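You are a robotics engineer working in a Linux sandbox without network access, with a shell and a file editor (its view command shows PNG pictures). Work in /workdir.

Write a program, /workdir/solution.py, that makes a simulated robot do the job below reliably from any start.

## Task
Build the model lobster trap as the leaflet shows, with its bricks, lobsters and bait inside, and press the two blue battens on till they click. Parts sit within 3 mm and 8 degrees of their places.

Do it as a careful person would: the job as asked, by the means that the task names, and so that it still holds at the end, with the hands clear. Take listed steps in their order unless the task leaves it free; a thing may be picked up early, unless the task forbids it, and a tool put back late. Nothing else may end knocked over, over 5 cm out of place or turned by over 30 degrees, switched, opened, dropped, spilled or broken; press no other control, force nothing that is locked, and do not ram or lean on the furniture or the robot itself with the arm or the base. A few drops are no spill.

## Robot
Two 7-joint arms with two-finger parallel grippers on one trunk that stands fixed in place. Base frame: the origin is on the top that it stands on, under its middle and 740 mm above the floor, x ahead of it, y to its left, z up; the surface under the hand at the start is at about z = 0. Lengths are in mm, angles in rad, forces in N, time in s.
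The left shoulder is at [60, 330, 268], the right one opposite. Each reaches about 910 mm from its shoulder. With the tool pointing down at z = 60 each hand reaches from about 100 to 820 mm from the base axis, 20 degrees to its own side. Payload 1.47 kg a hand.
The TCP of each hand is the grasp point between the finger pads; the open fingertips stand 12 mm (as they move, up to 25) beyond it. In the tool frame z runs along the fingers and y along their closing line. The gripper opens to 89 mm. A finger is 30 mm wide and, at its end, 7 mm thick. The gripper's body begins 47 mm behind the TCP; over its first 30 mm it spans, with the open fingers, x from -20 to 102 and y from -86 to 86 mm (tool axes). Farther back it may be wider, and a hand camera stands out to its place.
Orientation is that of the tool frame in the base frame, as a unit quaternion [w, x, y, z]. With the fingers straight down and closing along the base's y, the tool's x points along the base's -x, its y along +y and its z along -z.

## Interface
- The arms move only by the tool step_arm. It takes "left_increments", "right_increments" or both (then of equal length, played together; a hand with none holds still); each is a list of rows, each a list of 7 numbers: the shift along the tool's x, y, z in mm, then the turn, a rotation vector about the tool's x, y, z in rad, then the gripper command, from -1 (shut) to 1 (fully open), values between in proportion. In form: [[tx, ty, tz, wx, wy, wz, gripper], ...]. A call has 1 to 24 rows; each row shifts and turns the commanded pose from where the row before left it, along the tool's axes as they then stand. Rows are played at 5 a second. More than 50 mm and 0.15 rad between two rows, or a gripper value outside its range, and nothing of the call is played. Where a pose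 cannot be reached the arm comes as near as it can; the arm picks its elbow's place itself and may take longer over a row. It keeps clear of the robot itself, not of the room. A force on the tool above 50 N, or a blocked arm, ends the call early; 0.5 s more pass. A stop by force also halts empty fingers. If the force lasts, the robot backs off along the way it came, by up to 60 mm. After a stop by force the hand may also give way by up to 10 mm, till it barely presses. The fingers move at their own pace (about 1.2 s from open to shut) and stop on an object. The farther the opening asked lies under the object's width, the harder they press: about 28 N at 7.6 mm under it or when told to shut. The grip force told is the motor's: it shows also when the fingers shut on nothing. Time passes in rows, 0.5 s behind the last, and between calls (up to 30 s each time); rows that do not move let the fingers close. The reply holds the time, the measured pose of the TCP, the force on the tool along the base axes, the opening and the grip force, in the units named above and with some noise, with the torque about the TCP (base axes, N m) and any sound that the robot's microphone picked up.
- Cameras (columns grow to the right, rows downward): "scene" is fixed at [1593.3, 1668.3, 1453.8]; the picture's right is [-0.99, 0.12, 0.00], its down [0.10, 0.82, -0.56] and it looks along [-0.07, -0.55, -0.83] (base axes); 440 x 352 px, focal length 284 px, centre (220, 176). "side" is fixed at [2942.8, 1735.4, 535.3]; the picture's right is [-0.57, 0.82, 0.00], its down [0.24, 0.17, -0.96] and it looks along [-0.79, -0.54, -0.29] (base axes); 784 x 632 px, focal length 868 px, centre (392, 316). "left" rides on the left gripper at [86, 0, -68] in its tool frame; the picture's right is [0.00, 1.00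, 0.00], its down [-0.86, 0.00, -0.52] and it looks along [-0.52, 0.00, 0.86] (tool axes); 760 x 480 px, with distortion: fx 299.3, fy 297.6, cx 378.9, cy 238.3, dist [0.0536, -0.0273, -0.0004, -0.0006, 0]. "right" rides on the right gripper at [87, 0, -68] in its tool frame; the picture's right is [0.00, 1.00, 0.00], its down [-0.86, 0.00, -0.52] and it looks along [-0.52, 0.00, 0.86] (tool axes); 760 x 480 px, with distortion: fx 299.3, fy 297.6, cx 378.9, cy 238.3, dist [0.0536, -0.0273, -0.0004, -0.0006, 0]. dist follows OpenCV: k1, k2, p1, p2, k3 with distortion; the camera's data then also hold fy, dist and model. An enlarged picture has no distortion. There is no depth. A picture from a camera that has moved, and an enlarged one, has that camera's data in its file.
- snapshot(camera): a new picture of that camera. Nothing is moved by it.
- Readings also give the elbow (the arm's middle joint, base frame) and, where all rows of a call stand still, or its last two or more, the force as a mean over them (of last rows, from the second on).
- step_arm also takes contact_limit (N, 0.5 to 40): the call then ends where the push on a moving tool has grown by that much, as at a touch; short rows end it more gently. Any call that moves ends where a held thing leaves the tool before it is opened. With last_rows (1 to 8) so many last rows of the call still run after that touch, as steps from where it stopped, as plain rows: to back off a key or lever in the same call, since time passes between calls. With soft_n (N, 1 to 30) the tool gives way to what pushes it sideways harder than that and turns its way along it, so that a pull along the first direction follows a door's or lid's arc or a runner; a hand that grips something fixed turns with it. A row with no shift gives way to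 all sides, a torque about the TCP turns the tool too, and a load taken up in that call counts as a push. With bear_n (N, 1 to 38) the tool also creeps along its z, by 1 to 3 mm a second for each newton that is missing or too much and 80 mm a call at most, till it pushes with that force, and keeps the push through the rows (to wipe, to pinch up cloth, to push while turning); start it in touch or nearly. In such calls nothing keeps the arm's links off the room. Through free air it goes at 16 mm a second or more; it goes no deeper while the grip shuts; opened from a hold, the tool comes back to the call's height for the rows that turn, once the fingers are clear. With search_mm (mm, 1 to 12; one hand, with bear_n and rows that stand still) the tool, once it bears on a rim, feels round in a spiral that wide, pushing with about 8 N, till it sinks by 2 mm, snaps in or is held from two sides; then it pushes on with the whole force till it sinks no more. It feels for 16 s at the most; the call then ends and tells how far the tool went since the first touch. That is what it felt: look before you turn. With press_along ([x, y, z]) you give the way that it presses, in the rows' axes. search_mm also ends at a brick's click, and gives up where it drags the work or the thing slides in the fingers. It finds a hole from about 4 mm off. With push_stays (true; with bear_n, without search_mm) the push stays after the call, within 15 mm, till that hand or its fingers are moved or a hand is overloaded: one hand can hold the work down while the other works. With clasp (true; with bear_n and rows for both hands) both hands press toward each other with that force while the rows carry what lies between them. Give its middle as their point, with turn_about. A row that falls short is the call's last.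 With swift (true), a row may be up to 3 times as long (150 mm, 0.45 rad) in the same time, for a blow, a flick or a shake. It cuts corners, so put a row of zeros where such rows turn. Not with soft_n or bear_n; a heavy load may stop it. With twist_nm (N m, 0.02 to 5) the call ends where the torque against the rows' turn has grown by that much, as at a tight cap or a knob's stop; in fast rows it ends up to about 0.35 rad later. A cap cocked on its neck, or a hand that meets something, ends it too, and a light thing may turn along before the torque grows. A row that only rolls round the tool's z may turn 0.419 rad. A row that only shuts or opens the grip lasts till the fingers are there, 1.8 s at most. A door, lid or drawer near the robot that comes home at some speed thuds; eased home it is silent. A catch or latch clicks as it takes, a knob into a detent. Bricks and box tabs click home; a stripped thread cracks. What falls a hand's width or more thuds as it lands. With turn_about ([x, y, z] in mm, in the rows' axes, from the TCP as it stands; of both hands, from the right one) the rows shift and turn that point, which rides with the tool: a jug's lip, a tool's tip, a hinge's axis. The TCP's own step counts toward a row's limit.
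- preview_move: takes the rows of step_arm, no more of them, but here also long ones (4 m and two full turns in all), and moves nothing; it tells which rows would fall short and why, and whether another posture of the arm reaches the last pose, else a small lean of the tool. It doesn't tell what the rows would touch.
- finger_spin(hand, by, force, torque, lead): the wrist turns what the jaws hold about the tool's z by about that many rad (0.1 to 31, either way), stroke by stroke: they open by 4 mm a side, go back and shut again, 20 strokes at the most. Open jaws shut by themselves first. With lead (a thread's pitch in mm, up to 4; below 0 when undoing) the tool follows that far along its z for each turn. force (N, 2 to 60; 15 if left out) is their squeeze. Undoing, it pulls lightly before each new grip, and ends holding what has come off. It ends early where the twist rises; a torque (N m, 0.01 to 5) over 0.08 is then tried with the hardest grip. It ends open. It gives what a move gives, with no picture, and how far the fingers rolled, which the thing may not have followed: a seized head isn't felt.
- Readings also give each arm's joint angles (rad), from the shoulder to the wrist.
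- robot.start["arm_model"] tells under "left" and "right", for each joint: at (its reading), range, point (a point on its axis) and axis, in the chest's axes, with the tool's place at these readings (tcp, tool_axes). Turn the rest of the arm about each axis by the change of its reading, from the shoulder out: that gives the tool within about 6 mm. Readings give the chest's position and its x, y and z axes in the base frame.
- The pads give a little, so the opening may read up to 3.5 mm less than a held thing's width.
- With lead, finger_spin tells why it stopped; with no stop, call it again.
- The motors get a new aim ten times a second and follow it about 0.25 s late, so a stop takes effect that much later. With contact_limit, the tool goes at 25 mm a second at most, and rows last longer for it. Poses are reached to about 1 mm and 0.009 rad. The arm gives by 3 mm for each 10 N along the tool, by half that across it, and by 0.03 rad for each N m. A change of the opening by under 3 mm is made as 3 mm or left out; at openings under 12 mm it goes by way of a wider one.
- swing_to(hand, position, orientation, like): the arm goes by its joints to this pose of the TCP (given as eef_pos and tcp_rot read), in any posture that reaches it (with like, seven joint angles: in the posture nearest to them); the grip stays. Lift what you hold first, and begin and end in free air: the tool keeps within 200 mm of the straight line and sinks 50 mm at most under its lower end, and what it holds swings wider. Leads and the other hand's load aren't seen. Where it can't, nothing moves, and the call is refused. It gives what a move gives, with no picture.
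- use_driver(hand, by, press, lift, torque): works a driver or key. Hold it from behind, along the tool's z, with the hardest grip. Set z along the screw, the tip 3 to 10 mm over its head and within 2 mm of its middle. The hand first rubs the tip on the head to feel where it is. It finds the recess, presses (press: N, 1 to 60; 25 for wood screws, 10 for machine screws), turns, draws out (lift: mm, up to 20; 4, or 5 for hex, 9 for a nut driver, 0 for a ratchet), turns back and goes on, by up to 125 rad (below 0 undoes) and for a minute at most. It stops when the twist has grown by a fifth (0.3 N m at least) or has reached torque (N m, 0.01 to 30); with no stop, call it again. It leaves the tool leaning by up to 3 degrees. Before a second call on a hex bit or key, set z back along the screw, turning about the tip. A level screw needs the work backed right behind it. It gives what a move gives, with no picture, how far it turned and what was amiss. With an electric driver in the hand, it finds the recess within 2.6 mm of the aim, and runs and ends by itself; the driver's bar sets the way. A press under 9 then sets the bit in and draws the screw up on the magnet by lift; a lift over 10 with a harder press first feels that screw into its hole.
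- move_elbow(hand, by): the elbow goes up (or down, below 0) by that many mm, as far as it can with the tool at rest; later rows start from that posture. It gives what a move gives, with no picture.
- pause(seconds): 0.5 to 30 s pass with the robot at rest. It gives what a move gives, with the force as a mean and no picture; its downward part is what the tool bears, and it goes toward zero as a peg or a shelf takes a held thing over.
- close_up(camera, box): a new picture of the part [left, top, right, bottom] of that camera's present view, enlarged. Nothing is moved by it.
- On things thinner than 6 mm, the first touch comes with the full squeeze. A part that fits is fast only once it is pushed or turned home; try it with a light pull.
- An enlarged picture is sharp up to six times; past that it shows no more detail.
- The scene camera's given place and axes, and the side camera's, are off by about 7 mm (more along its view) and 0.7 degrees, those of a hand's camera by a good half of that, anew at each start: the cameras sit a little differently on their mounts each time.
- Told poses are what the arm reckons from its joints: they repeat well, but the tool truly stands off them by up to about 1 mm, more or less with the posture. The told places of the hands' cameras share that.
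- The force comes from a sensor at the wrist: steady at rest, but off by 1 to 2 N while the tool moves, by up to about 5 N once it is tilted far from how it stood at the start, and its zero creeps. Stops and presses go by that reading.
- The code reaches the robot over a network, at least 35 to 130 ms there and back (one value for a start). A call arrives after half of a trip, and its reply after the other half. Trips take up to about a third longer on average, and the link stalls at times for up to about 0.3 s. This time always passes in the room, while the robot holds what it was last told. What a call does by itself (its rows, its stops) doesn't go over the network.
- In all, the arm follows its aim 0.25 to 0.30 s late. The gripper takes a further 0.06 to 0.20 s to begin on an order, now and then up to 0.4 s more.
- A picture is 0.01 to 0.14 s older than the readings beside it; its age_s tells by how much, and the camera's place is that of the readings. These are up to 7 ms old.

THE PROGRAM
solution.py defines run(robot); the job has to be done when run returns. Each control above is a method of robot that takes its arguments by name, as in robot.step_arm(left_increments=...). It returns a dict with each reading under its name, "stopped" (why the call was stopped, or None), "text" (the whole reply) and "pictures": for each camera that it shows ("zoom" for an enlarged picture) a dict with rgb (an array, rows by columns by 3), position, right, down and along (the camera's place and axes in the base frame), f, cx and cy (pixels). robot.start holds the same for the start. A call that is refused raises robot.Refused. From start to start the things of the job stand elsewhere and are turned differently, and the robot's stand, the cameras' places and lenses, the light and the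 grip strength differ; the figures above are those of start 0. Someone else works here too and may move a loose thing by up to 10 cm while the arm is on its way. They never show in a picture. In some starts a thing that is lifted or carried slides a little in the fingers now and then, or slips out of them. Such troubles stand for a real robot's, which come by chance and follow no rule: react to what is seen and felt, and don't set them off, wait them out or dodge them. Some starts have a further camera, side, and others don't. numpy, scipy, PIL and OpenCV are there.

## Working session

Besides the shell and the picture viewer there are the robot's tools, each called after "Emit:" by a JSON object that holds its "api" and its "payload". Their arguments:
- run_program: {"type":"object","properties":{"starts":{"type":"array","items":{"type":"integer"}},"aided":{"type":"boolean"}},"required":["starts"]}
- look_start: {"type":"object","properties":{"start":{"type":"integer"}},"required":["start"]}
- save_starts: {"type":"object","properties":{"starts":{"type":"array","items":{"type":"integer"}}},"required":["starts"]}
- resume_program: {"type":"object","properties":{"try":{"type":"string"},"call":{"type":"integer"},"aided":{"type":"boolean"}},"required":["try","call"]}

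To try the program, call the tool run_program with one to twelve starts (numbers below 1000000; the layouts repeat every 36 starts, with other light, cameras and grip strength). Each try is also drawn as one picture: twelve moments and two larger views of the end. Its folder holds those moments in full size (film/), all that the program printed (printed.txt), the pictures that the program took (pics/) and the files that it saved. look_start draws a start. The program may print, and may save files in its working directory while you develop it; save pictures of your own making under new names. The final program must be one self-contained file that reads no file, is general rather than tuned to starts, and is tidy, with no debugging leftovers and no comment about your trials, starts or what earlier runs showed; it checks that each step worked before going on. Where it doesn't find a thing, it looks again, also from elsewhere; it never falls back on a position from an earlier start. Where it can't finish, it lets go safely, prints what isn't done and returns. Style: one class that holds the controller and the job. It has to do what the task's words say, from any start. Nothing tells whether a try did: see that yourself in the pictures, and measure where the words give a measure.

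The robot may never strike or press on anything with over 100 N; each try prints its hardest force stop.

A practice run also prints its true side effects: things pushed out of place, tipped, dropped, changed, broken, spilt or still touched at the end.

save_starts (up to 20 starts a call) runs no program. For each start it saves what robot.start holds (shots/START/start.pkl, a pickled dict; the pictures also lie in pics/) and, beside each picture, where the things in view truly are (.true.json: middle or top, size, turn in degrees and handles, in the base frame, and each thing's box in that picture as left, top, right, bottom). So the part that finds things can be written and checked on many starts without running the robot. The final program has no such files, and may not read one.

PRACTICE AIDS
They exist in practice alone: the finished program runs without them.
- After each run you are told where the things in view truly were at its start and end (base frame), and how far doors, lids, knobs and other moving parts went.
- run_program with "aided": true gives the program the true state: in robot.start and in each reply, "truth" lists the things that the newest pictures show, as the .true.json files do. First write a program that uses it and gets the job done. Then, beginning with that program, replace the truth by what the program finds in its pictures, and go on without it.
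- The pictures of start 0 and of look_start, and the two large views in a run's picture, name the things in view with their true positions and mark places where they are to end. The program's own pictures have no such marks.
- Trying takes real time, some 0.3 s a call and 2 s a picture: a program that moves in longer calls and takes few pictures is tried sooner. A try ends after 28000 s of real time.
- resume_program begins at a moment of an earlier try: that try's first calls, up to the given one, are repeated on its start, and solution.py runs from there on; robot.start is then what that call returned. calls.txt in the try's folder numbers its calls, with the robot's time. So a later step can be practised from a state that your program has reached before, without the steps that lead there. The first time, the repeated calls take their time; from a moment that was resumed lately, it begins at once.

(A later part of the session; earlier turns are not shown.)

```bash
cd /workdir && sed -n 800,1142p src/f_job.py
```

```text
            self.travel(first.hand, first.goal @ invert(load.pose))
            self.opening[second.hand] = second.opening
            self.travel(second.hand, backed(second.tool, 120), low=second.tool)
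            thing.pose = self.tool(first.hand) @ load.pose
            if not self.fit_load([self.look(each, corners_of(thing, 25)) for each in HANDS]):
                raise Setback(f"the {thing.sort.name} isn't to be seen in the hand")
            thing.pose = self.tool(first.hand) @ load.pose
            second.flip = invert(first.goal) @ second.tool @ invert(second.hold)
            self.seize(thing, second, check)
        self.load.origin = self.free_spots(thing, second.goal[:3, :3], self.table_room(thing), [second.hand])[0][0]
        self.set_fingers(first.hand, slack_opening(first.width))
        self.retreat(first.hand)

    def lay_down(self, thing, plan):
        """Takes a part up, lays it on the table as planned, and looks how it has come to lie."""
        self.pick(thing, plan, False)
        self.set_down(plan.goal)
        self.review(self.focus, thing.sort.shape.radius + 90)

    def clear_away(self, thing):
        """Lays a part that is in the way, or hard to get at, on the table."""
        aloft = self.stance(thing, shifted(self.floor.pose @ thing.sort.seats[0], Z * CRUISE), firm_holds(thing.sort))
        laying = self.detour(thing, self.stance(thing, thing.pose), aloft)
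        if not laying:
            raise Setback(f"a {thing.sort.name} is in the way and can't be taken off")
        self.set_seat(thing, None)
        self.lay_down(thing, laying[0])

    def shove(self, hand, push, force):
        """Pushes a body along with the shut fingertips, and gives the shift that it has probably made."""
        self.jostled, way = True, unit(push.shift)
        with self.trying(push.tool):
            self.set_fingers(hand, 0)
            self.hover(hand, push.tool)
            if not (self.feel_to(hand, shifted(push.tool, Z * 20)) and self.feel_to(hand, push.tool, 2.5, 5)):
                raise Setback("the fingertips don't get down behind a part")
        if not self.feel_to(hand, shifted(push.tool, stroke_of(push)), force=force):
            self.shunned.append(push.tool)
        gone = (self.tool(hand) - push.tool)[:3, 3] @ way
        self.feel_to(hand, shifted(self.tool(hand), -way * min(gone, push.lead + 3)))
        self.rise(hand)
        return way * max(gone - push.lead, 0)

    def make_room(self, thing, goal):
        """Takes away what crowds a part's goal; or gets the part, which the fingers can't get at, into the open."""
        parts = self.hindrances(thing, goal, firm_holds(thing.sort))
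        if parts == []:
            if push := self.shoving(thing):
                return self.review(self.focus + self.shove(*push, 5) / 2)
            if not self.in_trap(middle_of(thing)) and (push := self.widening(thing)):
                shift = self.shove(*push, 14)
                self.pushed += shift
                self.move_floor(shifted(self.floor.pose, shift))
                return self.review((self.focus + middle_of(self.floor)) / 2)
            parts = self.hindrances(thing, thing.pose)
            parts = parts and parts + [thing]
        if not parts:
            raise Setback(f"the fingers can't get at the {thing.sort.name} or its seat")
        for each in parts:
            self.clear_away(each)

    def fetch(self, sort, seat):
        """Gets a part of a sort into a hand, held so that it can go into the seat; or makes a move toward that."""
        goal = self.floor.pose @ seat
        thing, plans, final = self.choose(sort, goal) or (self.loose(sort.name)[0], None, False)
        self.focus = middle_of(thing)
        if not plans or self.lying_over(thing, goal):
            self.make_room(thing, goal)
        elif final:
            self.pick(thing, plans[0], len(plans) == 1)
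            for first, second in pairwise(plans):
                self.hand_over(first, second)
            self.load.seat, self.load.goal = seat, invert(self.floor.pose) @ plans[-1].goal
        else:
            self.lay_down(thing, plans[0])

    # ------------------------------------------------------------ setting a part down

    def faces(self, hand, point):
        """Whether a hand's camera has a point well in view."""
        x, y, z = apply(invert(self.aim[hand] @ CAMERA), point)
        return abs(x) < 0.4 * z and -0.3 * z < y < 0.22 * z and z < 600 and self.gap(hand) > 80

    def watch(self, hand, sort, goal, hold):
        """Puts a hand's camera where it tells most about a part that the other hand holds over its goal.
        Tells whether there is such a place."""
        worker, point, tool = other(hand), apply(goal, sort.shape.middle), goal @ hold
        stops = [shifted(tool, Z * z) for z in (0, 60, 130)]
        if not self.load:
            raised = shifted(self.aim[worker], Z * 70)
            stops += list(thinned(np.array([raised] + glide(raised, stops[-1], 100)), 6))
        joints = np.vstack([clear_postures(self.arm[worker], np.array(stops), self.tall())[0], self.joints(worker)])
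        others = self.balls(worker, joints).reshape(-1, 4)
        tools, joints, room = self.viewpoints(hand, point, (330, 390, 470, 560), (35, 50), others)
        efforts = np.abs(joints - self.joints(hand)).max(1) / 25 + np.maximum(0, 0.5 - room)
        if self.faces(hand, point) and ball_gap(self.balls(hand, self.joints(hand)[None]), others)[0] > 30:
            tools, efforts = np.concatenate([tools, self.aim[hand][None]]), np.r_[efforts, -0.15]
        if not len(tools):
            return False
        efforts += sum(np.linalg.norm((tools - failed)[:, :3, 3], axis=1) < 100 for failed in self.shunned)
        part, tool = (shifted(each, Z * (sort.entry + 8)) for each in (goal, tool))
        screens = [(hand_shape(self.gap(worker)), tool, 1.5), (CAMERA_SHAPE, tool, 3)] + self.screens(point)
        known = np.linalg.inv(held_doubt(sort, tool, invert(hold), 3, 2))
        known = known.T @ known + insight(sort.shape, part, (tool @ CAMERA)[:3, 3], screens)
        doubts = [level_variance(sort.shape, known + insight(sort.shape, part, eye, screens))
                  for eye in (tools @ CAMERA)[:, :3, 3]]
        best = np.argmin(0.5 * np.log(doubts) + efforts)
        if best < len(joints):
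            self.opening[hand] = OPEN
            with self.trying(tools[best]):
                self.travel(hand, tools[best], False)
        return True

    def fit_trap(self, views, shift, start):
        others = self.screens(start[:3, 3], *self.built())
        if self.load:
            others.append((self.load.thing.sort.shape, self.tool(self.load.hand) @ self.load.pose, 2))
        sigma = doubt(start, shift, min(shift, 1), shift / 200, min(shift, 1) / 300, self.assembly.middle)
        return fit_pose(self.assembly, start, views, others, sigma)

    def fit_load(self, views):
        """Measures how the part sits between the fingers, and tells whether the views show it."""
        load, tool = self.load, self.tool(self.load.hand)
        sort, screens, best = load.thing.sort, self.screens(tool[:3, 3]), None
        for slide, aside in ((0.7, 0.9), (4, 1.2), (12, 8)):
            if best is None or slide < 10 or grade(best) < SURE:
                sigma = held_doubt(sort, tool, load.pose, slide, aside)
                fit = fit_pose(sort.shape, tool @ load.pose, views, screens, sigma)
                best = fit if best is None or grade(fit) > grade(best) + 0.04 else best
        if grade(best) > SEEN:
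            load.pose = invert(tool) @ best.pose
        return grade(best) > SEEN

    def link_views(self, views):
        """Fits the trap in the views of both hands. Gives the move that makes them agree, and the trap's pose."""
        second = self.fit_trap(views[1:], 4, self.floor.pose)
        first = self.fit_trap(views[:1], 2, second.pose)
        if min(first.share, second.share) < 0.3:
            raise Setback("the trap isn't where it was")
        link = first.pose @ invert(second.pose)
        views[1].pose = link @ views[1].pose
        self.move_floor(first.pose)
        return link, first.pose

    def release(self):
        load, self.load = self.load, None
        load.thing.pose = self.tool(load.hand) @ load.pose
        self.focus = middle_of(load.thing)
        self.set_fingers(load.hand, slack_opening(load.width))
        self.retreat(load.hand)

    def set_down(self, goal):
        """Lowers the carried part onto a place till it touches, and lets it go."""
        hand, tool = self.load.hand, goal @ invert(self.load.pose)
        self.hover(hand, tool)
        if self.feel_to(hand, shifted(tool, Z * 14)):
            self.feel_to(hand, shifted(tool, -Z * 1.5), 2.5, 4)
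        self.release()

    def put_back(self):
        """Sets the carried part down where it came from or, if the arm can't get there, on a free spot."""
        load = self.load
        spots = self.free_spots(load.thing, load.origin[:3, :3], self.table_room(load.thing), [load.hand])
        for where in [load.origin] + [where for where, _ in spots]:
            with suppress(NoWay):
                return self.set_down(where)
        raise NoWay(f"there is no place to put the {load.thing.sort.name} down")

    def insert(self):
        """Lowers the carried part into its seat, steering by both cameras, and lets it go."""
        load, self.focus = self.load, middle_of(self.floor)
        hand, thing, sort, seat = load.hand, load.thing, load.thing.sort, load.goal
        load.tries += 1
        self.hover(hand, self.floor.pose @ seat @ invert(load.pose))
        if not self.watch(other(hand), sort, self.floor.pose @ seat, invert(load.pose)):
            raise Setback("there is no place to watch from")
        thing.pose = self.tool(hand) @ load.pose
        points = np.vstack([corners_of(thing, 15), corners_of(self.floor, 15)])
        views = [self.look(each, points) for each in (hand, other(hand))]
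        link, trap = self.link_views(views)
        if not self.fit_load(views):
            raise Setback(f"the {sort.name} isn't to be seen in the hand")
        for attempt in range(3):
            if not self.feel_to(hand, shifted(trap @ seat @ invert(load.pose), Z * (sort.entry + 8))):
                raise Setback(f"something is in the way of the {sort.name}")
            thing.pose = self.tool(hand) @ load.pose
            points = np.vstack([corners_of(thing, 30), corners_of(Record(sort=sort, pose=trap @ seat), 50)])
            views = [self.look(each, points) for each in (hand, other(hand))]
            views[1].pose = link @ views[1].pose
            fit = self.fit_trap(views, 1.5, trap)
            if fit.share < 0.3 or not self.fit_load(views):
                raise Setback(f"the {sort.name} or the trap has moved")
            trap = fit.pose
            self.move_floor(trap)
            if self.lower(trap @ seat @ invert(load.pose), attempt > 0 and load.tries == 1):
                return self.release()
        self.shunned.append(self.aim[other(hand)])
        raise Setback(f"the {sort.name} doesn't go into its seat")

    def lower(self, goal, feel_round):
        """Brings the tool down to a pose and tells whether the carried part has gone home; if not, it is eased off."""
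        hand, sort = self.load.hand, self.load.thing.sort

        def short():
            return self.tool(hand)[2, 3] - goal[2, 3]

        self.feel_to(hand, shifted(goal, Z * (sort.entry + 2.5)), 2.5)
        self.feel_to(hand, shifted(goal, -Z * 1.5), 2.5, 6)
        if feel_round and short() > NEARLY_HOME:
            self.send(hand, np.zeros((4, 6)), bear_n=8, search_mm=3, press_along=(-goal[2, :3]).tolist())
            self.aim[hand] = self.tool(hand)
        if (3.5 if sort.name == "batten" else 1.5) < short() < sort.entry - 2:
            self.feel_to(hand, shifted(goal, -Z * 14), 1.5, 12)
        if short() < NEARLY_HOME:
            return True
        self.play(hand, glide(self.aim[hand], shifted(self.aim[hand], Z * 5), 2.5))
        return False

    def confirm(self, hand, thing, seat):
        """Checks with both cameras that a part sits in its seat."""
        sort = thing.sort
        thing.pose = self.floor.pose @ seat
        views = [self.look(each, corners_of(thing, 70)) for each in (hand, other(hand))]
        start = self.link_views(views)[1] @ seat
        fit = self.fit_seated(thing, start, views)
        thing.pose = fit.pose
        if grade(fit) < SEEN or not seated(sort, fit.pose, start):
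            raise Setback(f"the {sort.name} doesn't sit in its seat")

    def press(self, batten):
        """Presses on a batten with the shut fingertips, ever harder, till it clicks."""
        self.focus, along = middle_of(batten), batten.pose[:3, 0]
        tools = np.array([pose(self.focus + Z * (5 + tip_depth(0)), DOWN, np.arctan2(along[1], along[0]) + half)
                          for half in (0, np.pi)])
        ground = grounds_at(self.bodies(), self.focus)[2]
        costs = {(hand, k): cost + np.linalg.norm((self.aim[hand] - tools[k]) / (1, 1, 1, 100))
                 for hand in HANDS for k, cost in enumerate(reach_costs(self.arm[hand], tools, self.tall(), ground))}
        hand, k = min(costs, key=costs.get)
        self.set_fingers(hand, 0)
        self.hover(hand, tools[k], 16)
        self.feel_to(hand, shifted(tools[k], Z * 5))
        self.feel_to(hand, shifted(tools[k], -Z * 14), 2, 6)
        for _ in range(14):
            force, astray = np.linalg.norm(self.readings[hand + "_ft_force"]), (self.tool(hand) - tools[k])[:3, 3]
            if self.clicked or force > HARDEST or np.linalg.norm(astray) > 6:
                break
            self.play(hand, [shifted(self.aim[hand], -astray * (0.5, 0.5, 0) - Z * 3)] * 2)
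        self.play(hand, glide(self.aim[hand], shifted(self.tool(hand), Z * 10), 5))
        self.rise(hand)
        if not self.clicked:
            if force > HARDEST:  # it may lie on its wrong face, so it is taken as upside down from here on
                batten.sort = SIDED_BATTEN
                batten.pose = min(like_poses(KINDS["batten"], batten.pose), key=lambda each: each[2, 2])
            raise Setback("the batten doesn't click")

    # ------------------------------------------------------------ the job

    def secure(self, thing, seat):
        """Takes a part that sits in a seat as fitted, a batten once it is pressed home."""
        if thing.sort.name == "batten" and not self.clicked:
            self.press(thing)
        self.set_seat(thing, seat)
        self.clicked, self.shunned = False, []

    def advance(self):
        """Makes the next move toward the finished trap."""
        if not self.load:
            for (sort, seat), thing in product(self.open_seats(), self.loose()):
                if thing.sort.name == sort.name and seated(thing.sort, thing.pose, self.floor.pose @ seat):
                    self.secure(thing, seat)
            for sort, seat in self.open_seats()[:1]:
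                self.search(sort.name)
                self.fetch(sort, seat)
        if load := self.load:
            self.insert()
            if not (load.thing.sort.name == "batten" and self.clicked):
                self.confirm(load.hand, load.thing, load.seat)
            self.secure(load.thing, load.seat)
        if self.jostled:
            self.review(middle_of(self.floor))
            self.jostled = False

    def clear_hands(self, keep):
        """Brings both hands up; a carried part goes back over where it came from, and down unless it is kept."""
        for hand in sorted(HANDS, key=self.carries):
            self.aim[hand] = self.tool(hand)
            self.rise(hand) if self.carries(hand) else self.retreat(hand)
        if self.load and keep:
            with suppress(NoWay):
                self.travel(self.load.hand, self.lifted(self.load.hand, self.load.origin @ invert(self.load.pose)))
        elif self.load:
            trouble = self.focus
            self.put_back()
            self.review(self.focus)
            self.focus = trouble

    def recover(self):
        """Clears the hands after a setback and looks at what has come of it."""
        self.jostled = bool(self.fitted())
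        self.clear_hands(self.load is not None and self.load.seat is not None and self.load.tries < 3)
        if self.bare_table is not None:
            self.review(self.focus)
        if self.load and self.load.seat is not self.open_seats()[0][1]:
            self.clear_hands(False)

    def persist(self, action, *arguments):
        """Tries an action again and again, with a fresh look after each setback."""
        trouble = None
        for _ in range(ATTEMPTS):
            try:
                if trouble:
                    self.recover()
                return action(*arguments)
            except (Setback, *MISCALCULATIONS) as setback:
                trouble = setback
        raise DeadEnd(str(trouble))

    def stand_back(self):
        self.clear_hands(False)
        for hand in HANDS:
            self.opening[hand] = OPEN
            self.park(hand)

    def build(self):
        """Does the whole job, or as much of it as can be done, and leaves the hands empty and clear."""
        try:
            self.persist(self.survey)
            for _ in range(MOVES):
                self.persist(self.advance)
                if not self.open_seats():
                    break
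            else:
                raise DeadEnd("the parts don't come to lie so that they can be fitted")
        except DeadEnd as reason:
            print(f"Stopped because {reason}. Not fitted: {', '.join(sort.name for sort, _ in self.open_seats())}.")
        try:
            self.persist(self.stand_back)
        except DeadEnd as reason:
            print(f"The hands couldn't be parked because {reason}.")


def run(robot):
    TrapBuilder(robot).build()
```

```bash
cd /workdir && cat src/e_plan.py src/b_parts.py
```

```text
# ---------------------------------------------------------------- choosing how to hold a part

STEEPEST = np.radians(54)
CRUISE = 140


def other(hand):
    return "left" if hand == "right" else "right"


def slack_opening(width):
    """The least opening that lets a part go."""
    return max(width + 5, 13)


@lru_cache(maxsize=None)
def holds_of(name):
    """The ways to hold a kind of part, in groups of one orientation: tool axes, TCP places and costs (part's frame),
    a few samples of the holds, and the sample that stands for each hold."""
    groups = []
    for way in KINDS[name].grips:
        tip, start = tip_depth(way.width), Z if way.axis[0] else np.cross(X, way.axis)
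        base = way.width / 100 + max(0, abs(way.target[0]) - 20) / 30
        for angle in np.arange(24) * np.pi / 12:
            for sign in SIDES:
                along = turn(way.axis * angle) @ start
                axes = np.c_[np.cross(sign * way.axis, along), sign * way.axis, along]
                x, _, z = ((way.points - way.target) @ axes).T
                slide, depth = (a.ravel() for a in np.meshgrid(way.slides, np.arange(-4, 20.0)))
                under = (np.abs(x - slide[:, None]) < 15) & (z < depth[:, None] - 0.4) & (z > depth[:, None] - 40)
                cover = under.sum(1) / min(len(x), 150)
                good = (cover > 0.3) & (depth < z[np.abs(x) < 20].max() + 4.5)
                cost = 1.2 * (1 - np.minimum(under.sum(1) / under[good].sum(1).max(initial=1), 1)) + np.abs(slide) / 30
                places = way.target + np.c_[slide, 0 * slide, depth - tip] @ axes.T
                if good.any():
                    _, samples, sample_of = np.unique(np.rint(slide[good] / 27), return_index=True, return_inverse=True)
                    groups.append(Record(width=way.width, firm=way.firm, axes=axes, places=places[good],
                                         costs=(base + cost - 0.004 * depth)[good],
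                                         samples=samples, sample_of=sample_of))
    return groups


def firm_holds(sort):
    return {g for g, group in enumerate(holds_of(sort.name)) if group.firm}


def like_poses(sort, where):
    """The poses in which a part would look the same."""
    if not sort.round:
        return [where @ flip for flip in sort.flips]
    count = 12 if abs(where[2, 2]) > 0.9 else 2
    return [where @ pose(yaw=np.arctan2(where[2, 1], where[2, 0]) + 2 * np.pi * k / count) for k in range(count)]


def lowest(points, cell):
    """Of the points over each cell of the ground, the lowest."""
    points = points[np.argsort(points[:, 2])]
    return points[np.unique(np.floor(points[:, :2] / cell) @ (1, 1000), return_index=True)[1]]


def grounds_at(bodies, point, half=120):
    """Height maps round a point for fingers in a tight spot, for fingers with room, and for the rest of the hand."""
    return [relief(bodies, point, *sizes) for sizes in ((half, 1, 1.2), (half, 1, 4.5), (half + 180, 3, 7))]


def hand_room(grounds, width, axes, places):
    """For a hand at these places: whether it is free, and whether there is room to open wider."""
    fingers, rest = (lowest(points @ axes.T, cell) + places[:, None]
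                     for points, cell in zip(hand_points(width, width and slack_opening(width)), (2.0, 6.0)))
    free = (headroom(grounds[0], fingers) > 1.4) & (headroom(grounds[2], rest) > 7)
    return free, headroom(grounds[1], fingers) > 1.4


def reach_costs(arm, tools, tall, ground, lift=60):
    """The cost of having an arm at these tool poses and lifted above them.
    Its links must keep off the tall balls, its wrist off the ground, and its hand off the shoulders' columns."""
    raised = tools.copy()
    raised[:, 2, 3] = np.maximum(tools[:, 2, 3] + lift, 200)
    joints, room, gap = clear_postures(arm, np.concatenate([tools, raised]), tall)
    room, gap = (each.reshape(2, -1).min(0) for each in (room, gap))
    aside = ball_gap(moved_balls(tools, HAND_BALLS), COLUMN_BALLS)
    across = np.maximum(0, -tools[:, 1, 3] * np.sign(arm.points[0, 1])) / 300
    costs = across + 0.6 * np.abs(joints[:len(tools), 2]) + 2 * np.maximum(0, 0.5 - room)
    costs += np.maximum(0, 1 - gap / 20) + np.maximum(0, 3 - gap / 3) + np.maximum(0, 2.5 - aside / 16)
    above = wrist_room(arm, joints[:len(tools)], ground)
    return np.where((room > 0.12) & (gap > -2) & (aside > 0) & (above > 0), costs, np.inf)


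def aversion(shunned, axes, places):
    """The cost of a hand at these places for being like tool poses that have failed; three failures rule it out."""
    gaps = [np.linalg.norm(places - tool[:3, 3], axis=-1) for tool in shunned if (axes * tool[:3, :3]).sum() > 2.9]
    near, same = (sum(gap < most for gap in gaps) for most in (60, 7))
    return np.where(near < 3, 0.5 * near + 0.6 * same, np.inf)


def stance(sort, place, grounds, tall, arms, shunned, among=None):
    """One end of a transfer, where a part has a pose: the groups of holds (among some) that are free there and, for
    each hand and group, each hold's cost at the best of the like poses and which pose that is."""
    poses, tried, tools = like_poses(sort, place), [], []
    for g, group in enumerate(holds_of(sort.name)):
        for w, where in enumerate(poses) if among is None or g in among else ():
            axes = where[:3, :3] @ group.axes
            tilt = np.arccos(np.clip(-axes[2, 2], -1, 1))
            if tilt < STEEPEST:
                places = apply(where, group.places)
                free, roomy = hand_room(grounds, group.width, axes, places)
                if free.any():
                    costs = np.where(free, np.where(roomy, 0, 0.3) + 1.2 * tilt, np.inf)
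                    costs += aversion(shunned, axes, places)
                    tried.append((g, w, costs, len(tools) + group.sample_of))
                    tools += [pose(each, axes) for each in places[group.samples]]
    result, lift = {hand: {} for hand in arms}, max(CRUISE - apply(place, sort.shape.corners)[:, 2].min(), 60)
    for hand, arm in arms.items() if tried else ():
        reach = reach_costs(arm, np.array(tools), tall, grounds[2], lift)
        for g, w, costs, index in tried:
            best, which = result[hand].get(g, (np.inf, 0))
            result[hand][g] = np.minimum(best, costs + reach[index]), np.where(costs + reach[index] < best, w, which)
    groups = {g for costs in result.values() for g in costs if np.isfinite(costs[g][0]).any()}
    return Record(where=place, poses=poses, grounds=grounds, groups=groups, costs=result)


@lru_cache(maxsize=None)
def widest_opening(name, g, k):
    """How wide the fingers may open at a hold for the part's own sake; 0 if the hand would run into the part."""
    group = holds_of(name)[g]
    points = apply(invert(pose(group.places[k], group.axes)), KINDS[name].skin)
    least, wide = slack_opening(group.width), min(group.width + 10, OPEN)
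    if depth_in(finger_solids(group.width, least), points).max() > 0.5 or \
            depth_in(body_solids(group.width) + CAMERA_SOLIDS, points).max() > -4:
        return 0
    return max(wide, least) if depth_in(finger_solids(wide, wide), points).max() < -2.5 else least


def transfers(sort, take, give, hands):
    """Ways to bring a part from one stance to another in one grip, the best first."""
    groups, ranked = holds_of(sort.name), []
    for hand in hands:
        for g in take.costs[hand].keys() & give.costs[hand].keys():
            costs = groups[g].costs + take.costs[hand][g][0] + give.costs[hand][g][0]
            ranked += [(costs[k], hand, g, k) for k in np.flatnonzero(np.isfinite(costs))]
    for cost, hand, g, k in sorted(ranked):
        if widest_opening(sort.name, g, k):
            group, start = groups[g], take.poses[take.costs[hand][g][1][k]]
            hold = pose(group.places[k], group.axes)
            tool = start @ hold
            roomy = hand_room(take.grounds, group.width, tool[:3, :3], tool[None, :3, 3])[1][0]
            yield Record(cost=cost, hand=hand, hold=hold, width=group.width, flip=invert(take.where) @ start,
                         tool=tool, goal=give.poses[give.costs[hand][g][1][k]],
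                         opening=widest_opening(sort.name, g, k) if roomy else slack_opening(group.width))


def hands_apart(first, second):
    """Whether the hand that ends one transfer in the air is clear of the hand that begins the next one."""
    step, opened = invert(first.goal @ first.hold) @ second.tool, slack_opening(first.width)
    points = np.vstack([thinned(part, 250) for part in hand_points(second.width, second.opening)])
    solids = finger_solids(first.width, opened) + body_solids(opened) + CAMERA_SOLIDS
    return step[2, 2] < 0.4 and depth_in(solids, apply(step, points)).max() < -10


def cost_of(plans):
    return sum(plan.cost for plan in plans)


def relays(sort, stances, hand):
    """Chains of transfers from stance to stance, by a hand and the other one in turn, the best first."""
    chains = [[]]
    for take, give in pairwise(stances):
        plans = islice(transfers(sort, take, give, [hand]), 0, 200 if chains else 0, 4)
        fitting = (islice((chain + [plan] for chain in chains if not chain or hands_apart(chain[-1], plan)), 1)
                   for plan in plans)
        chains, hand = sorted((chain for found in fitting for chain in found), key=cost_of), other(hand)
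    return chains


def covers(thing, sort, where):
    """Whether a thing stands in the way of a part that is lowered to a pose or lifted from it."""
    ground = relief([(thing.sort.shape, thing.pose)], apply(where, sort.shape.middle), sort.shape.radius + 5, 2, -2)
    return headroom(ground, apply(where, sort.skin)) < -4


def slides(ground, points, shift):
    """Whether a body, given by its points, can slide along a level shift over a height map."""
    return headroom(ground, points + np.linspace(0, shift, 20)[:, None]).min() > -3


def pushes(points, shift, grounds):
    """Ways for the shut fingertips to come down behind a body, given by its points, and push it along a level shift.
    Each has a cost, a tool pose to start from, the shift, and the lead: how far the tips go before they touch."""
    heading, options = turn(Z * np.arctan2(shift[1], shift[0])), []
    x, y, z = (points @ heading).T
    low = z < z.min() + 43
    middle, top = np.array([0, y[low].mean(), z[low].mean() - 2]), z[low].max()
    ends = [middle + (0, aside, up) for aside in (0, -5, 5, -10, 10) for up in np.linspace(0, top - 5 - middle[2], 3)]
    leans = [axis * tilt for axis in (X, Y) for tilt in (-0.3, 0.3, -0.55, 0.55, -0.8, 0.8)]
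    for yaw, lean in product(np.arange(4) * np.pi / 2, [0 * X] + leans):
        axes, starts = turn(Z * yaw) @ turn(X * np.pi) @ turn(lean), []
        fingers = hand_points(0, 0)[0] @ axes.T
        tip = np.r_[fingers[fingers[:, 2] < fingers[:, 2].min() + 4, :2].mean(0), fingers[:, 2].min()]
        for end in ends:
            tips = (fingers - tip + end)[fingers[:, 2] - tip[2] + end[2] < top + 2]
            ahead = (y > tips[:, 1].min() - 3) & (y < tips[:, 1].max() + 3) & (z > end[2])
            if (low & (np.abs(y - end[1]) < 5) & (z > end[2] + 3)).any():
                tool = pose(heading @ (end - tip + X * (x[ahead].min() - tips[:, 0].max() - 5)), heading @ axes)
                starts.append(Record(cost=np.linalg.norm(end - middle) / 10 + 3 * (1 + axes[2, 2]), tool=tool,
                                     shift=shift, lead=5 + x[ahead & low].min() - x[ahead].min()))
        if starts:
            ways = np.vstack([each.tool[:3, 3] + np.linspace(0, stroke_of(each), 12) for each in starts])
            free = hand_room(grounds, 0, heading @ axes, ways)[0].reshape(-1, 12).all(1)
            options += islice((each for each in compress(starts, free) if depth_in(
                body_solids(0) + CAMERA_SOLIDS, apply(invert(each.tool), points)).max() < -5 - each.lead), 1)
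    return options


def stroke_of(push):
    return push.shift + push.lead * unit(push.shift)


def backed(tool, distance):
    """A tool pose, moved upward along the faces of the fingers."""
    across = tool[:3, 1]
    return shifted(tool, distance * unit(Z - across * across[2]))


def placed(sort, axes, point):
    """The pose of a part that is turned so and has its middle at a point."""
    return pose(point - axes @ sort.shape.middle, axes)


# ---------------------------------------------------------------- the kit (each part's origin lies where it is seated)

SIDES = (-1, 1)
PEGS = (-54, -18, 18, 54)
TRAY_TOP = 18


def floor_shape():
    solids = [box((-129, 129), span(35.5 * n, 31), (0, 5)) for n in range(-2, 3)]
    solids += [box(span(x, 24), (-y, y), (5, 20)) for x, y in ((-115, 90), (0, 72), (115, 90))]
    for x, y, outer, inner, top in ((-57.4, 53, (67.3, 35.6), (57.6, 25.4), 11), (56, 36, (39.8, 22), (27, 9.3), 15)):
        for middle in (-y, y):
            for s in SIDES:
                solids += [box(span(x, outer[0]), (middle + s * inner[1] / 2, middle + s * outer[1] / 2), (5, top)),
                           box((x + s * inner[0] / 2, x + s * outer[0] / 2), span(middle, outer[1]), (5, top))]
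    holes = [(x, s * y) for s in SIDES for x, y in ((-115, 80), (-115, 58), (0, 58), (115, 58), (115, 80))]
    return shape(solids + [lathe(-57.5, 0, [(2, 5), (2, 44), (1, 46)], 8)], [ring(x, y, 20, 3.8) for x, y in holes])


def posts(apart, thickness, height):
    return [part for x in (-apart, apart) for part in (box(span(x, 14), span(0, thickness), (0, height)),
                                                       lathe(x, 0, [(2.2, -12), (3.5, -9.5), (3.5, 0)], 12))]


def frame_shape(rails, pegs, rings):
    return shape(posts(58, 16, 68) + [box((-68, 68), (-8, 8), (68, 82))] + [box((-51, 51), (-2, 2), z) for z in rails]
                 + [lathe(x, 0, [(2.5, 82), (2.5, 96), (1.5, 98)], 12) for x in pegs], rings)


def bevelled(length, width, height, bevel=0.28):
    """A block whose outline is a little smaller than its faces, since its edges are rounded."""
    return box(span(0, length - 2 * bevel), span(0, width - 2 * bevel), (bevel, height - bevel))


def strip_shape(length, width, height, holes, radius, colours):
    rings = [ring(x, 0, z, radius, facing, 0.7) for x in holes for z, facing in ((height, 1), (0, -1))]
    return shape([bevelled(length, width, height)], rings, colours)


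def lobster_shape():
    solids = [blob((3.1, 0, 7.8), (17, 10.6, 6.9)), blob((-16.3, 0, 6.1), (6.3, 9.4, 6.4)),
              blob((-22.3, 0, 5.3), (6.3, 8.8, 5.5)), blob((-28.3, 0, 4.5), (6.3, 8.2, 4.7)),
              blob((-35.3, 0, 2.4), (5.6, 11.2, 2.6)), box((-12, 12), (-3.9, 3.9), (-9, 2))]
    for s in SIDES:
        solids += [blob((17, s * 11.4, 3.8), (8, 2.6, 2.8), s * 0.75),
                   blob((30.4, s * 15.8, 4.8), (11, 6, 4.6), s * -0.22)]
    return shape(solids, colours=("lobster", "brick"))


def buoy_shape():
    profiles = ([(2, -10), (3, -8), (3, 0)], [(7, 0), (7, 12.3)], [(3, 69.5), (3, 80)],
                [(11.8, 12.3), (15, 18), (15, 42), (12.3, 54.5), (4.5, 69.5)])
    return shape([lathe(0, 0, profile) for profile in profiles], colours=("buoy", "paper", "wood"))


def leaflet_shape():
    sheet = solid([(x - back, y, z) for x, z in ((0, 0), (-152, 270)) for y in (-210, 210) for back in (0, 3)], 6)
    backing = solid([(x - back, y, z) for x, z in ((-3, 3), (-143, 252)) for y in (-200, 200) for back in (0, 16)])
    backing.edges = backing.edges[:0]  # it has no edges to show; it tells a drawing of a part from the part itself
    return shape([sheet, backing, box((-193, 0), (-210, 210), (0, 2), 6)], colours=("paper",))


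def half_turns(form, axes):
    """The moves that map a shape onto itself: none, and half turns about axes through its middle."""
    return [pose()] + [pose(form.middle) @ pose(axes=turn(axis * np.pi)) @ pose(-form.middle) for axis in axes]


def lying(form, turns, supports=(0, TRAY_TOP)):
    """The poses of a shape that is turned so and lies on the table or a tray."""
    return [pose(Z * (z - (form.corners @ turn(vector)[2]).min()), turn(vector)) for vector in turns for z in supports]


def grip(axis, width, face, slides, target=None, firm=True):
    """A way to pinch a part: the closing axis, the width there, the box that the pinched faces span, the shifts of
    the fingers that may be tried, the point that they are best centred on, and whether the part can be fitted so."""
    ticks = [np.linspace(low, high, int((high - low) / 1.5) + 1) for low, high in face]
    points = np.stack(np.meshgrid(*ticks), -1).reshape(-1, 3)
    target = points.mean(0) if target is None else target
    return Record(axis=axis, width=width, points=points, slides=slides, target=target, firm=firm)


def kind(name, form, seats=(), flips=(), usual=(), rests=(), grips=(), entry=0.0, round_=False, net=None):
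    """A sort of thing: its seats in the trap, the axes of its like turns, how it usually lies, the turns in which it
    can be laid on the table, its grips, and the height over its seat at which it starts to engage. A net is a solid
    that stops the fingers but hides nothing."""
    skin = np.vstack([thinned(form.edges[:, :3], 900)] + ([surface([net], 4)] if net else []))
    return Record(name=name, shape=form, seats=list(seats), flips=half_turns(form, flips), usual=list(usual),
                  rests=lying(form, rests, [0]), grips=grips, entry=entry, round=round_, skin=skin)


def make_kinds():
    level, side, end = Z * 0, X * np.pi / 2, Y * np.pi / 2
    slotted, across, middle = [pose(Z * TRAY_TOP)], np.pi / 2, (0, 0)
    near, far = (0, -5, 5, -10, 10), (0, -8, 8, -16, 16, -28, 28, -42, 42)
    tray = shape([box((-164.5, 164.5), (-134.5, 134.5), (0, TRAY_TOP), 5)], colours=("tray",))
    tray.inner = thinned(tray.edges[:, :3], 60) * (0.95, 0.94, 0) + Z * (TRAY_TOP - 2)
    bead = shape([lathe(0, 0, [(8, 0), (12, 4), (12, 20), (6, 28)], 24)],
                 [ring(0, 0, 28, 2.7, 1, 0.7), ring(0, 0, 0, 2.7, -1, 0.7)], ("bead", "brick"))
    brick = shape([bevelled(56, 24, 18)], colours=("brick", "lobster"))
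    panel = shape(posts(115, 11, 80) + [box((-108, 108), (-2.5, 2.5), (z, z + 16)) for z in (4, 34, 64)])
    end_frame, net_frame = frame_shape([(6, 22), (37, 53)], PEGS, []), frame_shape([(0, 4)], [], [ring(0, 0, 82, 3.3)])
    lath = strip_shape(256, 18, 8, (-115, 115), 3.05, WOOD)
    batten = strip_shape(136, 16, 10, PEGS, 2.8, ("batten",))
    lobster, buoy = lobster_shape(), buoy_shape()
    bars = [grip(Y, 16, ((-64, 64), middle, (68, 82)), far)]
    bars += [grip(Y, 16, (span(x, 14), middle, (0, 40)), near, firm=False) for x in (-58, 58)]

    def edgewise(low, high, length=50, thickness=4):
        return grip(Z, high - low, ((-length, length), span(0, thickness), ((low + high) / 2,) * 2), far)

    def by_the_end(length, width, height):
        return grip(Y, width, ((length / 2 - 26, length / 2), middle, (0, height)), near + (-20,), firm=False)

    return {sort.name: sort for sort in (
        kind("floor", floor_shape(), usual=[pose()]),
        kind("leaflet", leaflet_shape(), usual=[pose()]),
        kind("tray", tray, flips=[Z], usual=[pose()]),
        kind("bead", bead, [pose((-57.5, 0, 5))], [], lying(bead, [level]), [level, end],
             [grip(Y, 24, ((-3, 3), middle, (4, 20)), near)], 41, True),
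        kind("lobster", lobster, [pose((56, s * 36, 15)) for s in SIDES], [], slotted, [level],
             [grip(Y, 21, ((-18, 6), middle, (3, 12)), (0, -2, 2), np.array([-8, 0, 7.5])),
              grip(Y, 43, ((23, 35), middle, (2, 8)), near, firm=False)]
             + [grip(turn(X * roll) @ Y, width, (length, middle, height), near, firm=False) for roll in (-0.5, 0, 0.5)
                for width, length, height in ((21, (-14, 8), (4, 11)), (20, (-38, -16), (1, 7)))], 9),
        kind("brick", brick, [pose((-57.4, s * 53, 5)) for s in SIDES], [X, Y, Z], lying(brick, [level, side]), [level],
             [grip(Y, 24, ((-28, 28), middle, (0, 18)), far[:7]), grip(X, 56, (middle, (-12, 12), (0, 18)), near),
              grip(Z, 18, ((-28, 28), (-12, 12), (9, 9)), far[:7])], 6),
        kind("side panel", panel, [pose((0, s * 80, 20)) for s in SIDES], [Z], slotted, [side],
             [grip(Y, 5, ((-64, 64), middle, (z, z + 16)), far) for z in (64, 4)]
             + [edgewise(z, z + 16, 64, 5) for z in (4, 34, 64)], 12),
        kind("end frame", end_frame, [pose((s * 115, 0, 20), yaw=across) for s in SIDES], [Z], slotted, [side],
             bars + [edgewise(6, 22), edgewise(37, 53)], 12),
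        kind("net frame", net_frame, [pose((0, 0, 20), yaw=across)], [Z], slotted, [side],
             bars + [edgewise(68, 82, 50, 16), edgewise(0, 82, 50, 16)], 12, net=box((-51, 51), (-3, 3), (4, 68))),
        kind("lath", lath, [pose((0, y, 102)) for y in PEGS], [X, Y, Z], [pose(Z * 26)], [level],
             [grip(Y, 18, ((-64, 64), middle, (0, 8)), far), edgewise(0, 8, 64, 18), by_the_end(256, 18, 8)], 16),
        kind("buoy", buoy, [pose((0, 0, 102))], [], slotted + lying(buoy, [end]), [end],
             [grip(Y, 30, ((-3, 3), middle, (18, 42)), near)], 10, True),
        kind("batten", batten, [pose((s * 115, 0, 112), yaw=across) for s in SIDES], [X, Y, Z],
             lying(batten, [level]), [level],
             [grip(Y, 16, ((-64, 64), middle, (0, 10)), far), edgewise(0, 10, 64, 16), by_the_end(136, 16, 10)], 7))}


KINDS = make_kinds()
# a batten looks the same from both faces, but clicks only with one of them up
SIDED_BATTEN = Record(**{**vars(KINDS["batten"]), "flips": half_turns(KINDS["batten"].shape, [Z])})
# in the order of the leaflet's steps
PARTS = ("bead", "lobster", "brick", "side panel", "end frame", "net frame", "lath", "buoy", "batten")
```

```bash
cd /workdir && cat src/c_arm.py | sed -n 1,215p
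```

```text
# ---------------------------------------------------------------- the gripper (tool axes) and the arm

OPEN = 88.8
CAMERA = pose((86.5, 0, -68), turn(Y * -0.544) @ turn(Z * np.pi / 2))


def tip_depth(gap):
    """How far the fingertips stand beyond the TCP."""
    return np.sqrt(55 ** 2 - (gap / 2 - 9) ** 2) - 30


@lru_cache(maxsize=64)
def finger_solids(gap, opened):
    """The two fingers, with the room they sweep between two openings."""
    inner, outer, low, high = gap / 2, opened / 2, tip_depth(gap), tip_depth(opened)
    solids = []
    for side in SIDES:
        outline = [(x, side * y, z) for y in (inner, outer + 7.5)
                   for x, z in ((-16, high - 45), (16, high - 45), (-16, low - 2.5), (16, low - 2.5), (-13.5, low),
                                (13.5, low))]
        solids += [solid(outline), box((-9, 9), (side * (inner + 7), side * (outer + 14.5)), (high - 45, low - 7.5))]
    return solids


@lru_cache(maxsize=64)
def body_solids(gap):
    half, tip = gap / 2, tip_depth(gap)
    knuckle = min(half + 47, 86)
    housing = solid([(a * x, b * y, z) for a in SIDES for b in SIDES for x, y, z in ((23, 50, -44), (39, 47, -150))])
    solids = [housing, box((-56, -28), (-20, 20), (-120, -78)), lathe(0, 0, [(42, -185), (42, -150)], 10)]
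    for side in SIDES:
        solids.append(solid([(x, side * y, z) for x in (-7, 7) for y, z in (
            (half + 14, tip - 38), (knuckle, tip - 64), (knuckle, tip - 82), (45, -90), (half + 8, tip - 50))]))
        solids.append(solid([(x, side * y, z) for x in (-15, 15) for y, z in (
            (half + 2, tip - 44), (half + 19, tip - 39), (half + 22, tip - 52), (32, -58), (9, -50))]))
    return solids


CAMERA_SOLIDS = [solid(apply(CAMERA, box((-14, 14), (-13, 13), (-26, 0)).corners) - X * 7),
                 solid([(x, y, z + dz) for x, z in ((78, -88), (33, -120)) for y in (-6, 6) for dz in (-6, 6)])]
CAMERA_SHAPE = shape(CAMERA_SOLIDS)


@lru_cache(maxsize=64)
def hand_shape(gap):
    return shape(finger_solids(gap, gap) + body_solids(gap))


@lru_cache(maxsize=64)
def hand_points(gap, opened):
    """Points on the fingers, and points on the rest of the hand."""
    return surface(finger_solids(gap, opened), 3.0), surface(body_solids(opened) + CAMERA_SOLIDS, 9.0)


def arm_of(model, chest):
    """An arm's joints in the base frame, at the readings of its model."""
    return Record(at=np.array(model["at"]), range=np.array(model["range"]), points=apply(chest, model["point"]),
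                  axes=unit(np.array(model["axis"]) @ chest[:3, :3].T),
                  tool=chest @ pose(model["tcp"], upright(np.transpose(model["tool_axes"]))))


def arm_state(arm, joints):
    """Tool poses, points on the joints and their axes, for rows of joint angles."""
    moved = np.tile(np.eye(4), (len(joints), 1, 1))
    steps = Rotation.from_rotvec(((joints - arm.at)[..., None] * arm.axes).reshape(-1, 3)).as_matrix()
    steps = steps.reshape(-1, 7, 3, 3)
    points, axes = np.zeros((2, len(joints), 7, 3))
    for k in range(7):
        points[:, k] = moved[:, :3, :3] @ arm.points[k] + moved[:, :3, 3]
        axes[:, k] = moved[:, :3, :3] @ arm.axes[k]
        moved[:, :3, :3] = moved[:, :3, :3] @ steps[:, k]
        moved[:, :3, 3] = points[:, k] - moved[:, :3, :3] @ arm.points[k]
    return moved @ arm.tool, points, axes


def leeway(arm, joints):
    """How far (rad) rows of joint angles are from the stops and from a stretched elbow."""
    low, high = arm.range.T
    return np.min([(joints - low).min(-1), (high - joints).min(-1), joints[..., 3] - 0.5], axis=0)


def postures(arm, targets, swivel=0.0):
    """Joint angles for tool poses, and their leeway (below 0 where out of reach).
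    The elbow is on top, or swivelled outward by a roll of the upper arm."""
    offset = targets[:, :3, 3] - 150 * targets[:, :3, 2] - arm.points[1]
    joints = np.tile([0, 0.2, swivel, 1.7, 0, 1.3, 0], (len(targets), 1))
    joints[:, 0] = np.arctan2(offset[:, 1], offset[:, 0]) * arm.axes[0, 2]
    free = [0, 1, 3, 4, 5]
    for _ in range(16):
        tools, points, axes = arm_state(arm, joints)
        along = tools[:, None, :3, 2]
        miss = np.c_[(targets - tools)[:, :3, 3] / 300, (targets - tools)[:, :3, 2]]
        slope = np.dstack([np.cross(axes, tools[:, None, :3, 3] - points) / 300, np.cross(axes, along)])[:, free]
        step = np.linalg.solve(slope @ slope.transpose(0, 2, 1) + 2e-3 * np.eye(5), slope @ miss[..., None])[..., 0]
        joints[:, free] += step / np.maximum(1, np.abs(step).max(1, keepdims=True) / 0.35)
    tools, _, axes = arm_state(arm, joints)
    joints[:, 6] = np.arctan2((np.cross(tools[:, :3, 0], targets[:, :3, 0]) * axes[:, 6]).sum(1),
                              (tools[:, :3, 0] * targets[:, :3, 0]).sum(1))
    return joints, np.where(np.abs(miss).max(1) < 0.005, leeway(arm, joints), -1)


def follow(arm, joints, path):
    """The joint angles along a path when the joints move as little as they can; None if the arm can't follow."""
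    result = []
    for target in path:
        for _ in range(8):
            (tool,), (points,), (axes,) = arm_state(arm, joints[None])
            miss = np.r_[(target - tool)[:3, 3] / 300, turn_vector(target[:3, :3] @ tool[:3, :3].T)]
            slope = np.c_[np.cross(axes, tool[:3, 3] - points) / 300, axes]
            joints = joints + slope @ np.linalg.solve(slope.T @ slope + 2e-4 * np.eye(6), miss)
            if np.abs(miss).max() < 0.01:
                break
        else:
            return None
        result.append(joints)
    return np.array(result)


HAND_BALLS = np.array([(0, 0, -165, 55), (0, 0, -105, 62), (0, 45, -62, 45), (0, -45, -62, 45), (87, 0, -80, 26),
                       (55, 0, -105, 20), (0, 28, -10, 38), (0, -28, -10, 38)], float)
COLUMN_BALLS = np.array([(60, 330 * side, z, 60) for side in SIDES for z in range(20, 290, 40)], float)


def moved_balls(tools, balls):
    """Balls (x, y, z, radius) that ride with a tool, for rows of its poses."""
    return np.array([np.c_[apply(tool, balls[:, :3]), balls[:, 3]] for tool in tools])


def link_balls(arm, joints):
    """Balls that cover the links from the shoulder to the wrist, for rows of joint angles.
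    The shoulder, the upper arm and the forearm each have a part that bulges toward the other arm."""
    _, points, axes = arm_state(arm, joints)
    shoulder, upper, elbow, wrist, flange = (points[:, k] for k in (1, 2, 3, 4, 6))
    lower = wrist + 0.8 * axes[:, 4] * ((elbow - wrist) * axes[:, 4]).sum(1, keepdims=True)
    inward, up, back = -np.sign(arm.points[0, 1]) * axes, unit(upper - shoulder), unit(lower - wrist)
    bulge, cuff = shoulder + 48 * inward[:, 1] + 16 * np.cross(axes[:, 1], up), wrist + 50 * inward[:, 5]
    links = ((shoulder, shoulder + 58 * inward[:, 1], 1, 56), (bulge + 15 * up, bulge + 110 * up, 3, 48),
             (shoulder, upper, 5, 64), (upper, elbow, 1, 72), (elbow, lower, 2, 65), (lower, wrist, 5, 62),
             (cuff + 140 * back, cuff, 2, 48), (wrist, flange, 2, 58))
    return np.stack([np.c_[a + (b - a) * (n + 1) / count, np.full(len(a), radius)]
                     for a, b, count, radius in links for n in range(count)], 1)


def ball_gap(first, second):
    """The least distance between each row of balls and one set of balls."""
    apart = np.linalg.norm(first[..., None, :3] - second[:, :3], axis=-1)
    return (apart - first[..., None, 3] - second[:, 3]).min((-1, -2))


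def link_gap(arm, joints, tall):
    """How far the links keep off some tall balls, for rows of joint angles."""
    return ball_gap(link_balls(arm, joints)[:, 1:10], tall)


def wrist_room(arm, joints, ground):
    """How far the wrist stays above a height map, for rows of joint angles."""
    underside = np.vstack([circle(np.sin(angle), 12) - Z * np.cos(angle) for angle in (0.25, 0.7, 1.3)])
    balls = link_balls(arm, joints)[:, -5:, None]
    return headroom(ground, balls[..., :3] + balls[..., 3:] * underside).min(1)


def clear_postures(arm, targets, tall):
    """Postures with the elbow swivelled where that keeps the links off the tall balls, their leeway, and that gap."""
    joints, room = postures(arm, targets)
    gap = link_gap(arm, joints, tall)
    for swivel in (0.75, -0.5):
        tight = np.flatnonzero((gap < 15) & (room > 0))
        if len(tight):
            swivelled, slack = postures(arm, targets[tight], swivel)
            wider = link_gap(arm, swivelled, tall)
            better = (wider > gap[tight] + 4) & (slack > 0.12)
            for old, new in ((joints, swivelled), (room, slack), (gap, wider)):
                old[tight[better]] = new[better]
    return joints, room, gap


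def sag(arm, joints):
    """How far the elbow is below its highest place for the same tool pose."""
    tools, points, _ = arm_state(arm, joints[None])
    return arm_state(arm, postures(arm, tools)[0])[1][0, 3, 2] - points[0, 3, 2]


def cuts_in(arm, path):
    """Whether a path passes close by the arm's own shoulder, and closer than its ends lie."""
    out = np.linalg.norm((np.array(path)[:, :3, 3] - arm.points[0])[:, :2], axis=1)
    return out.min() < min(190, out[0] - 10, out[-1] - 10)


def drawn_in(arm, tool, radius):
    """A tool pose, brought level toward the shoulder till it is within a radius of it."""
    out = (tool[:3, 3] - arm.points[0]) * (1, 1, 0)
    return shifted(tool, -unit(out) * max(np.linalg.norm(out) - radius, 0))


def glide(start, end, step, winding=0):
    """Poses from start to end in even rows; winding adds whole turns to the roll about the tool's z."""
    axis = np.cross(start[:3, 2], end[:3, 2])
    tilt = unit(axis) * np.arctan2(np.linalg.norm(axis), start[:3, 2] @ end[:3, 2])
    rest = (turn(tilt) @ start[:3, :3]).T @ end[:3, :3]
    roll = np.arctan2(rest[1, 0], rest[0, 0]) + 2 * np.pi * winding
    way = end[:3, 3] - start[:3, 3]
    count = int(np.ceil(max(np.linalg.norm(way) / step, np.hypot(np.linalg.norm(tilt), roll) / 0.14, 1)))
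    return [pose(start[:3, 3] + way * t, turn(tilt * t) @ start[:3, :3] @ turn(Z * roll * t))
            for t in np.arange(1, count + 1) / count]


def looking(point, distance, heading, elevation, raised=0.0):
    """The tool pose whose camera sees a point from that way, while it looks more steeply by the angle raised."""
    def ray(slope):
        return np.array([np.cos(heading) * np.cos(slope), np.sin(heading) * np.cos(slope), -np.sin(slope)])

    along, right = ray(elevation + raised), np.array([-np.sin(heading), np.cos(heading), 0])
    return pose(point - distance * ray(elevation), np.c_[right, np.cross(along, right), along]) @ invert(CAMERA)
```

```bash
cd /workdir && ls runs | grep 039 && . ./lg.sh; lg 039_start309 1180 1235 170; cat lg.sh; cat st.sh
```

```text
039_start273
039_start275
039_start292
039_start293
039_start294
039_start296
039_start298
039_start299
039_start301
039_start303
039_start305
039_start309
lg () { awk -v a=$2 -v b=$3 '$1>=a && $1<=b' runs/$1/log.txt | sed 's/  */ /g; s/^\([0-9]*\) [0-9]* [0-9]* [0-9]*/\1/; s/ q3 .* L[-0-9]*//' | grep -v "> move\|inspect\|recover\|search\|fetch\|STATE\| watch \| park " | cut -c1-${4:-170}; }
#!/bin/bash
# st.sh RUN from to [width]: story without motions and fits
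. /workdir/lg.sh; lg $1 $2 $3 ${4:-130} | grep -v "> step\|^[0-9]* #\|> swin\| swing \|release\|audit\|lay_down\|make_room\|shoving\|handover\|detour\|confirm"
```

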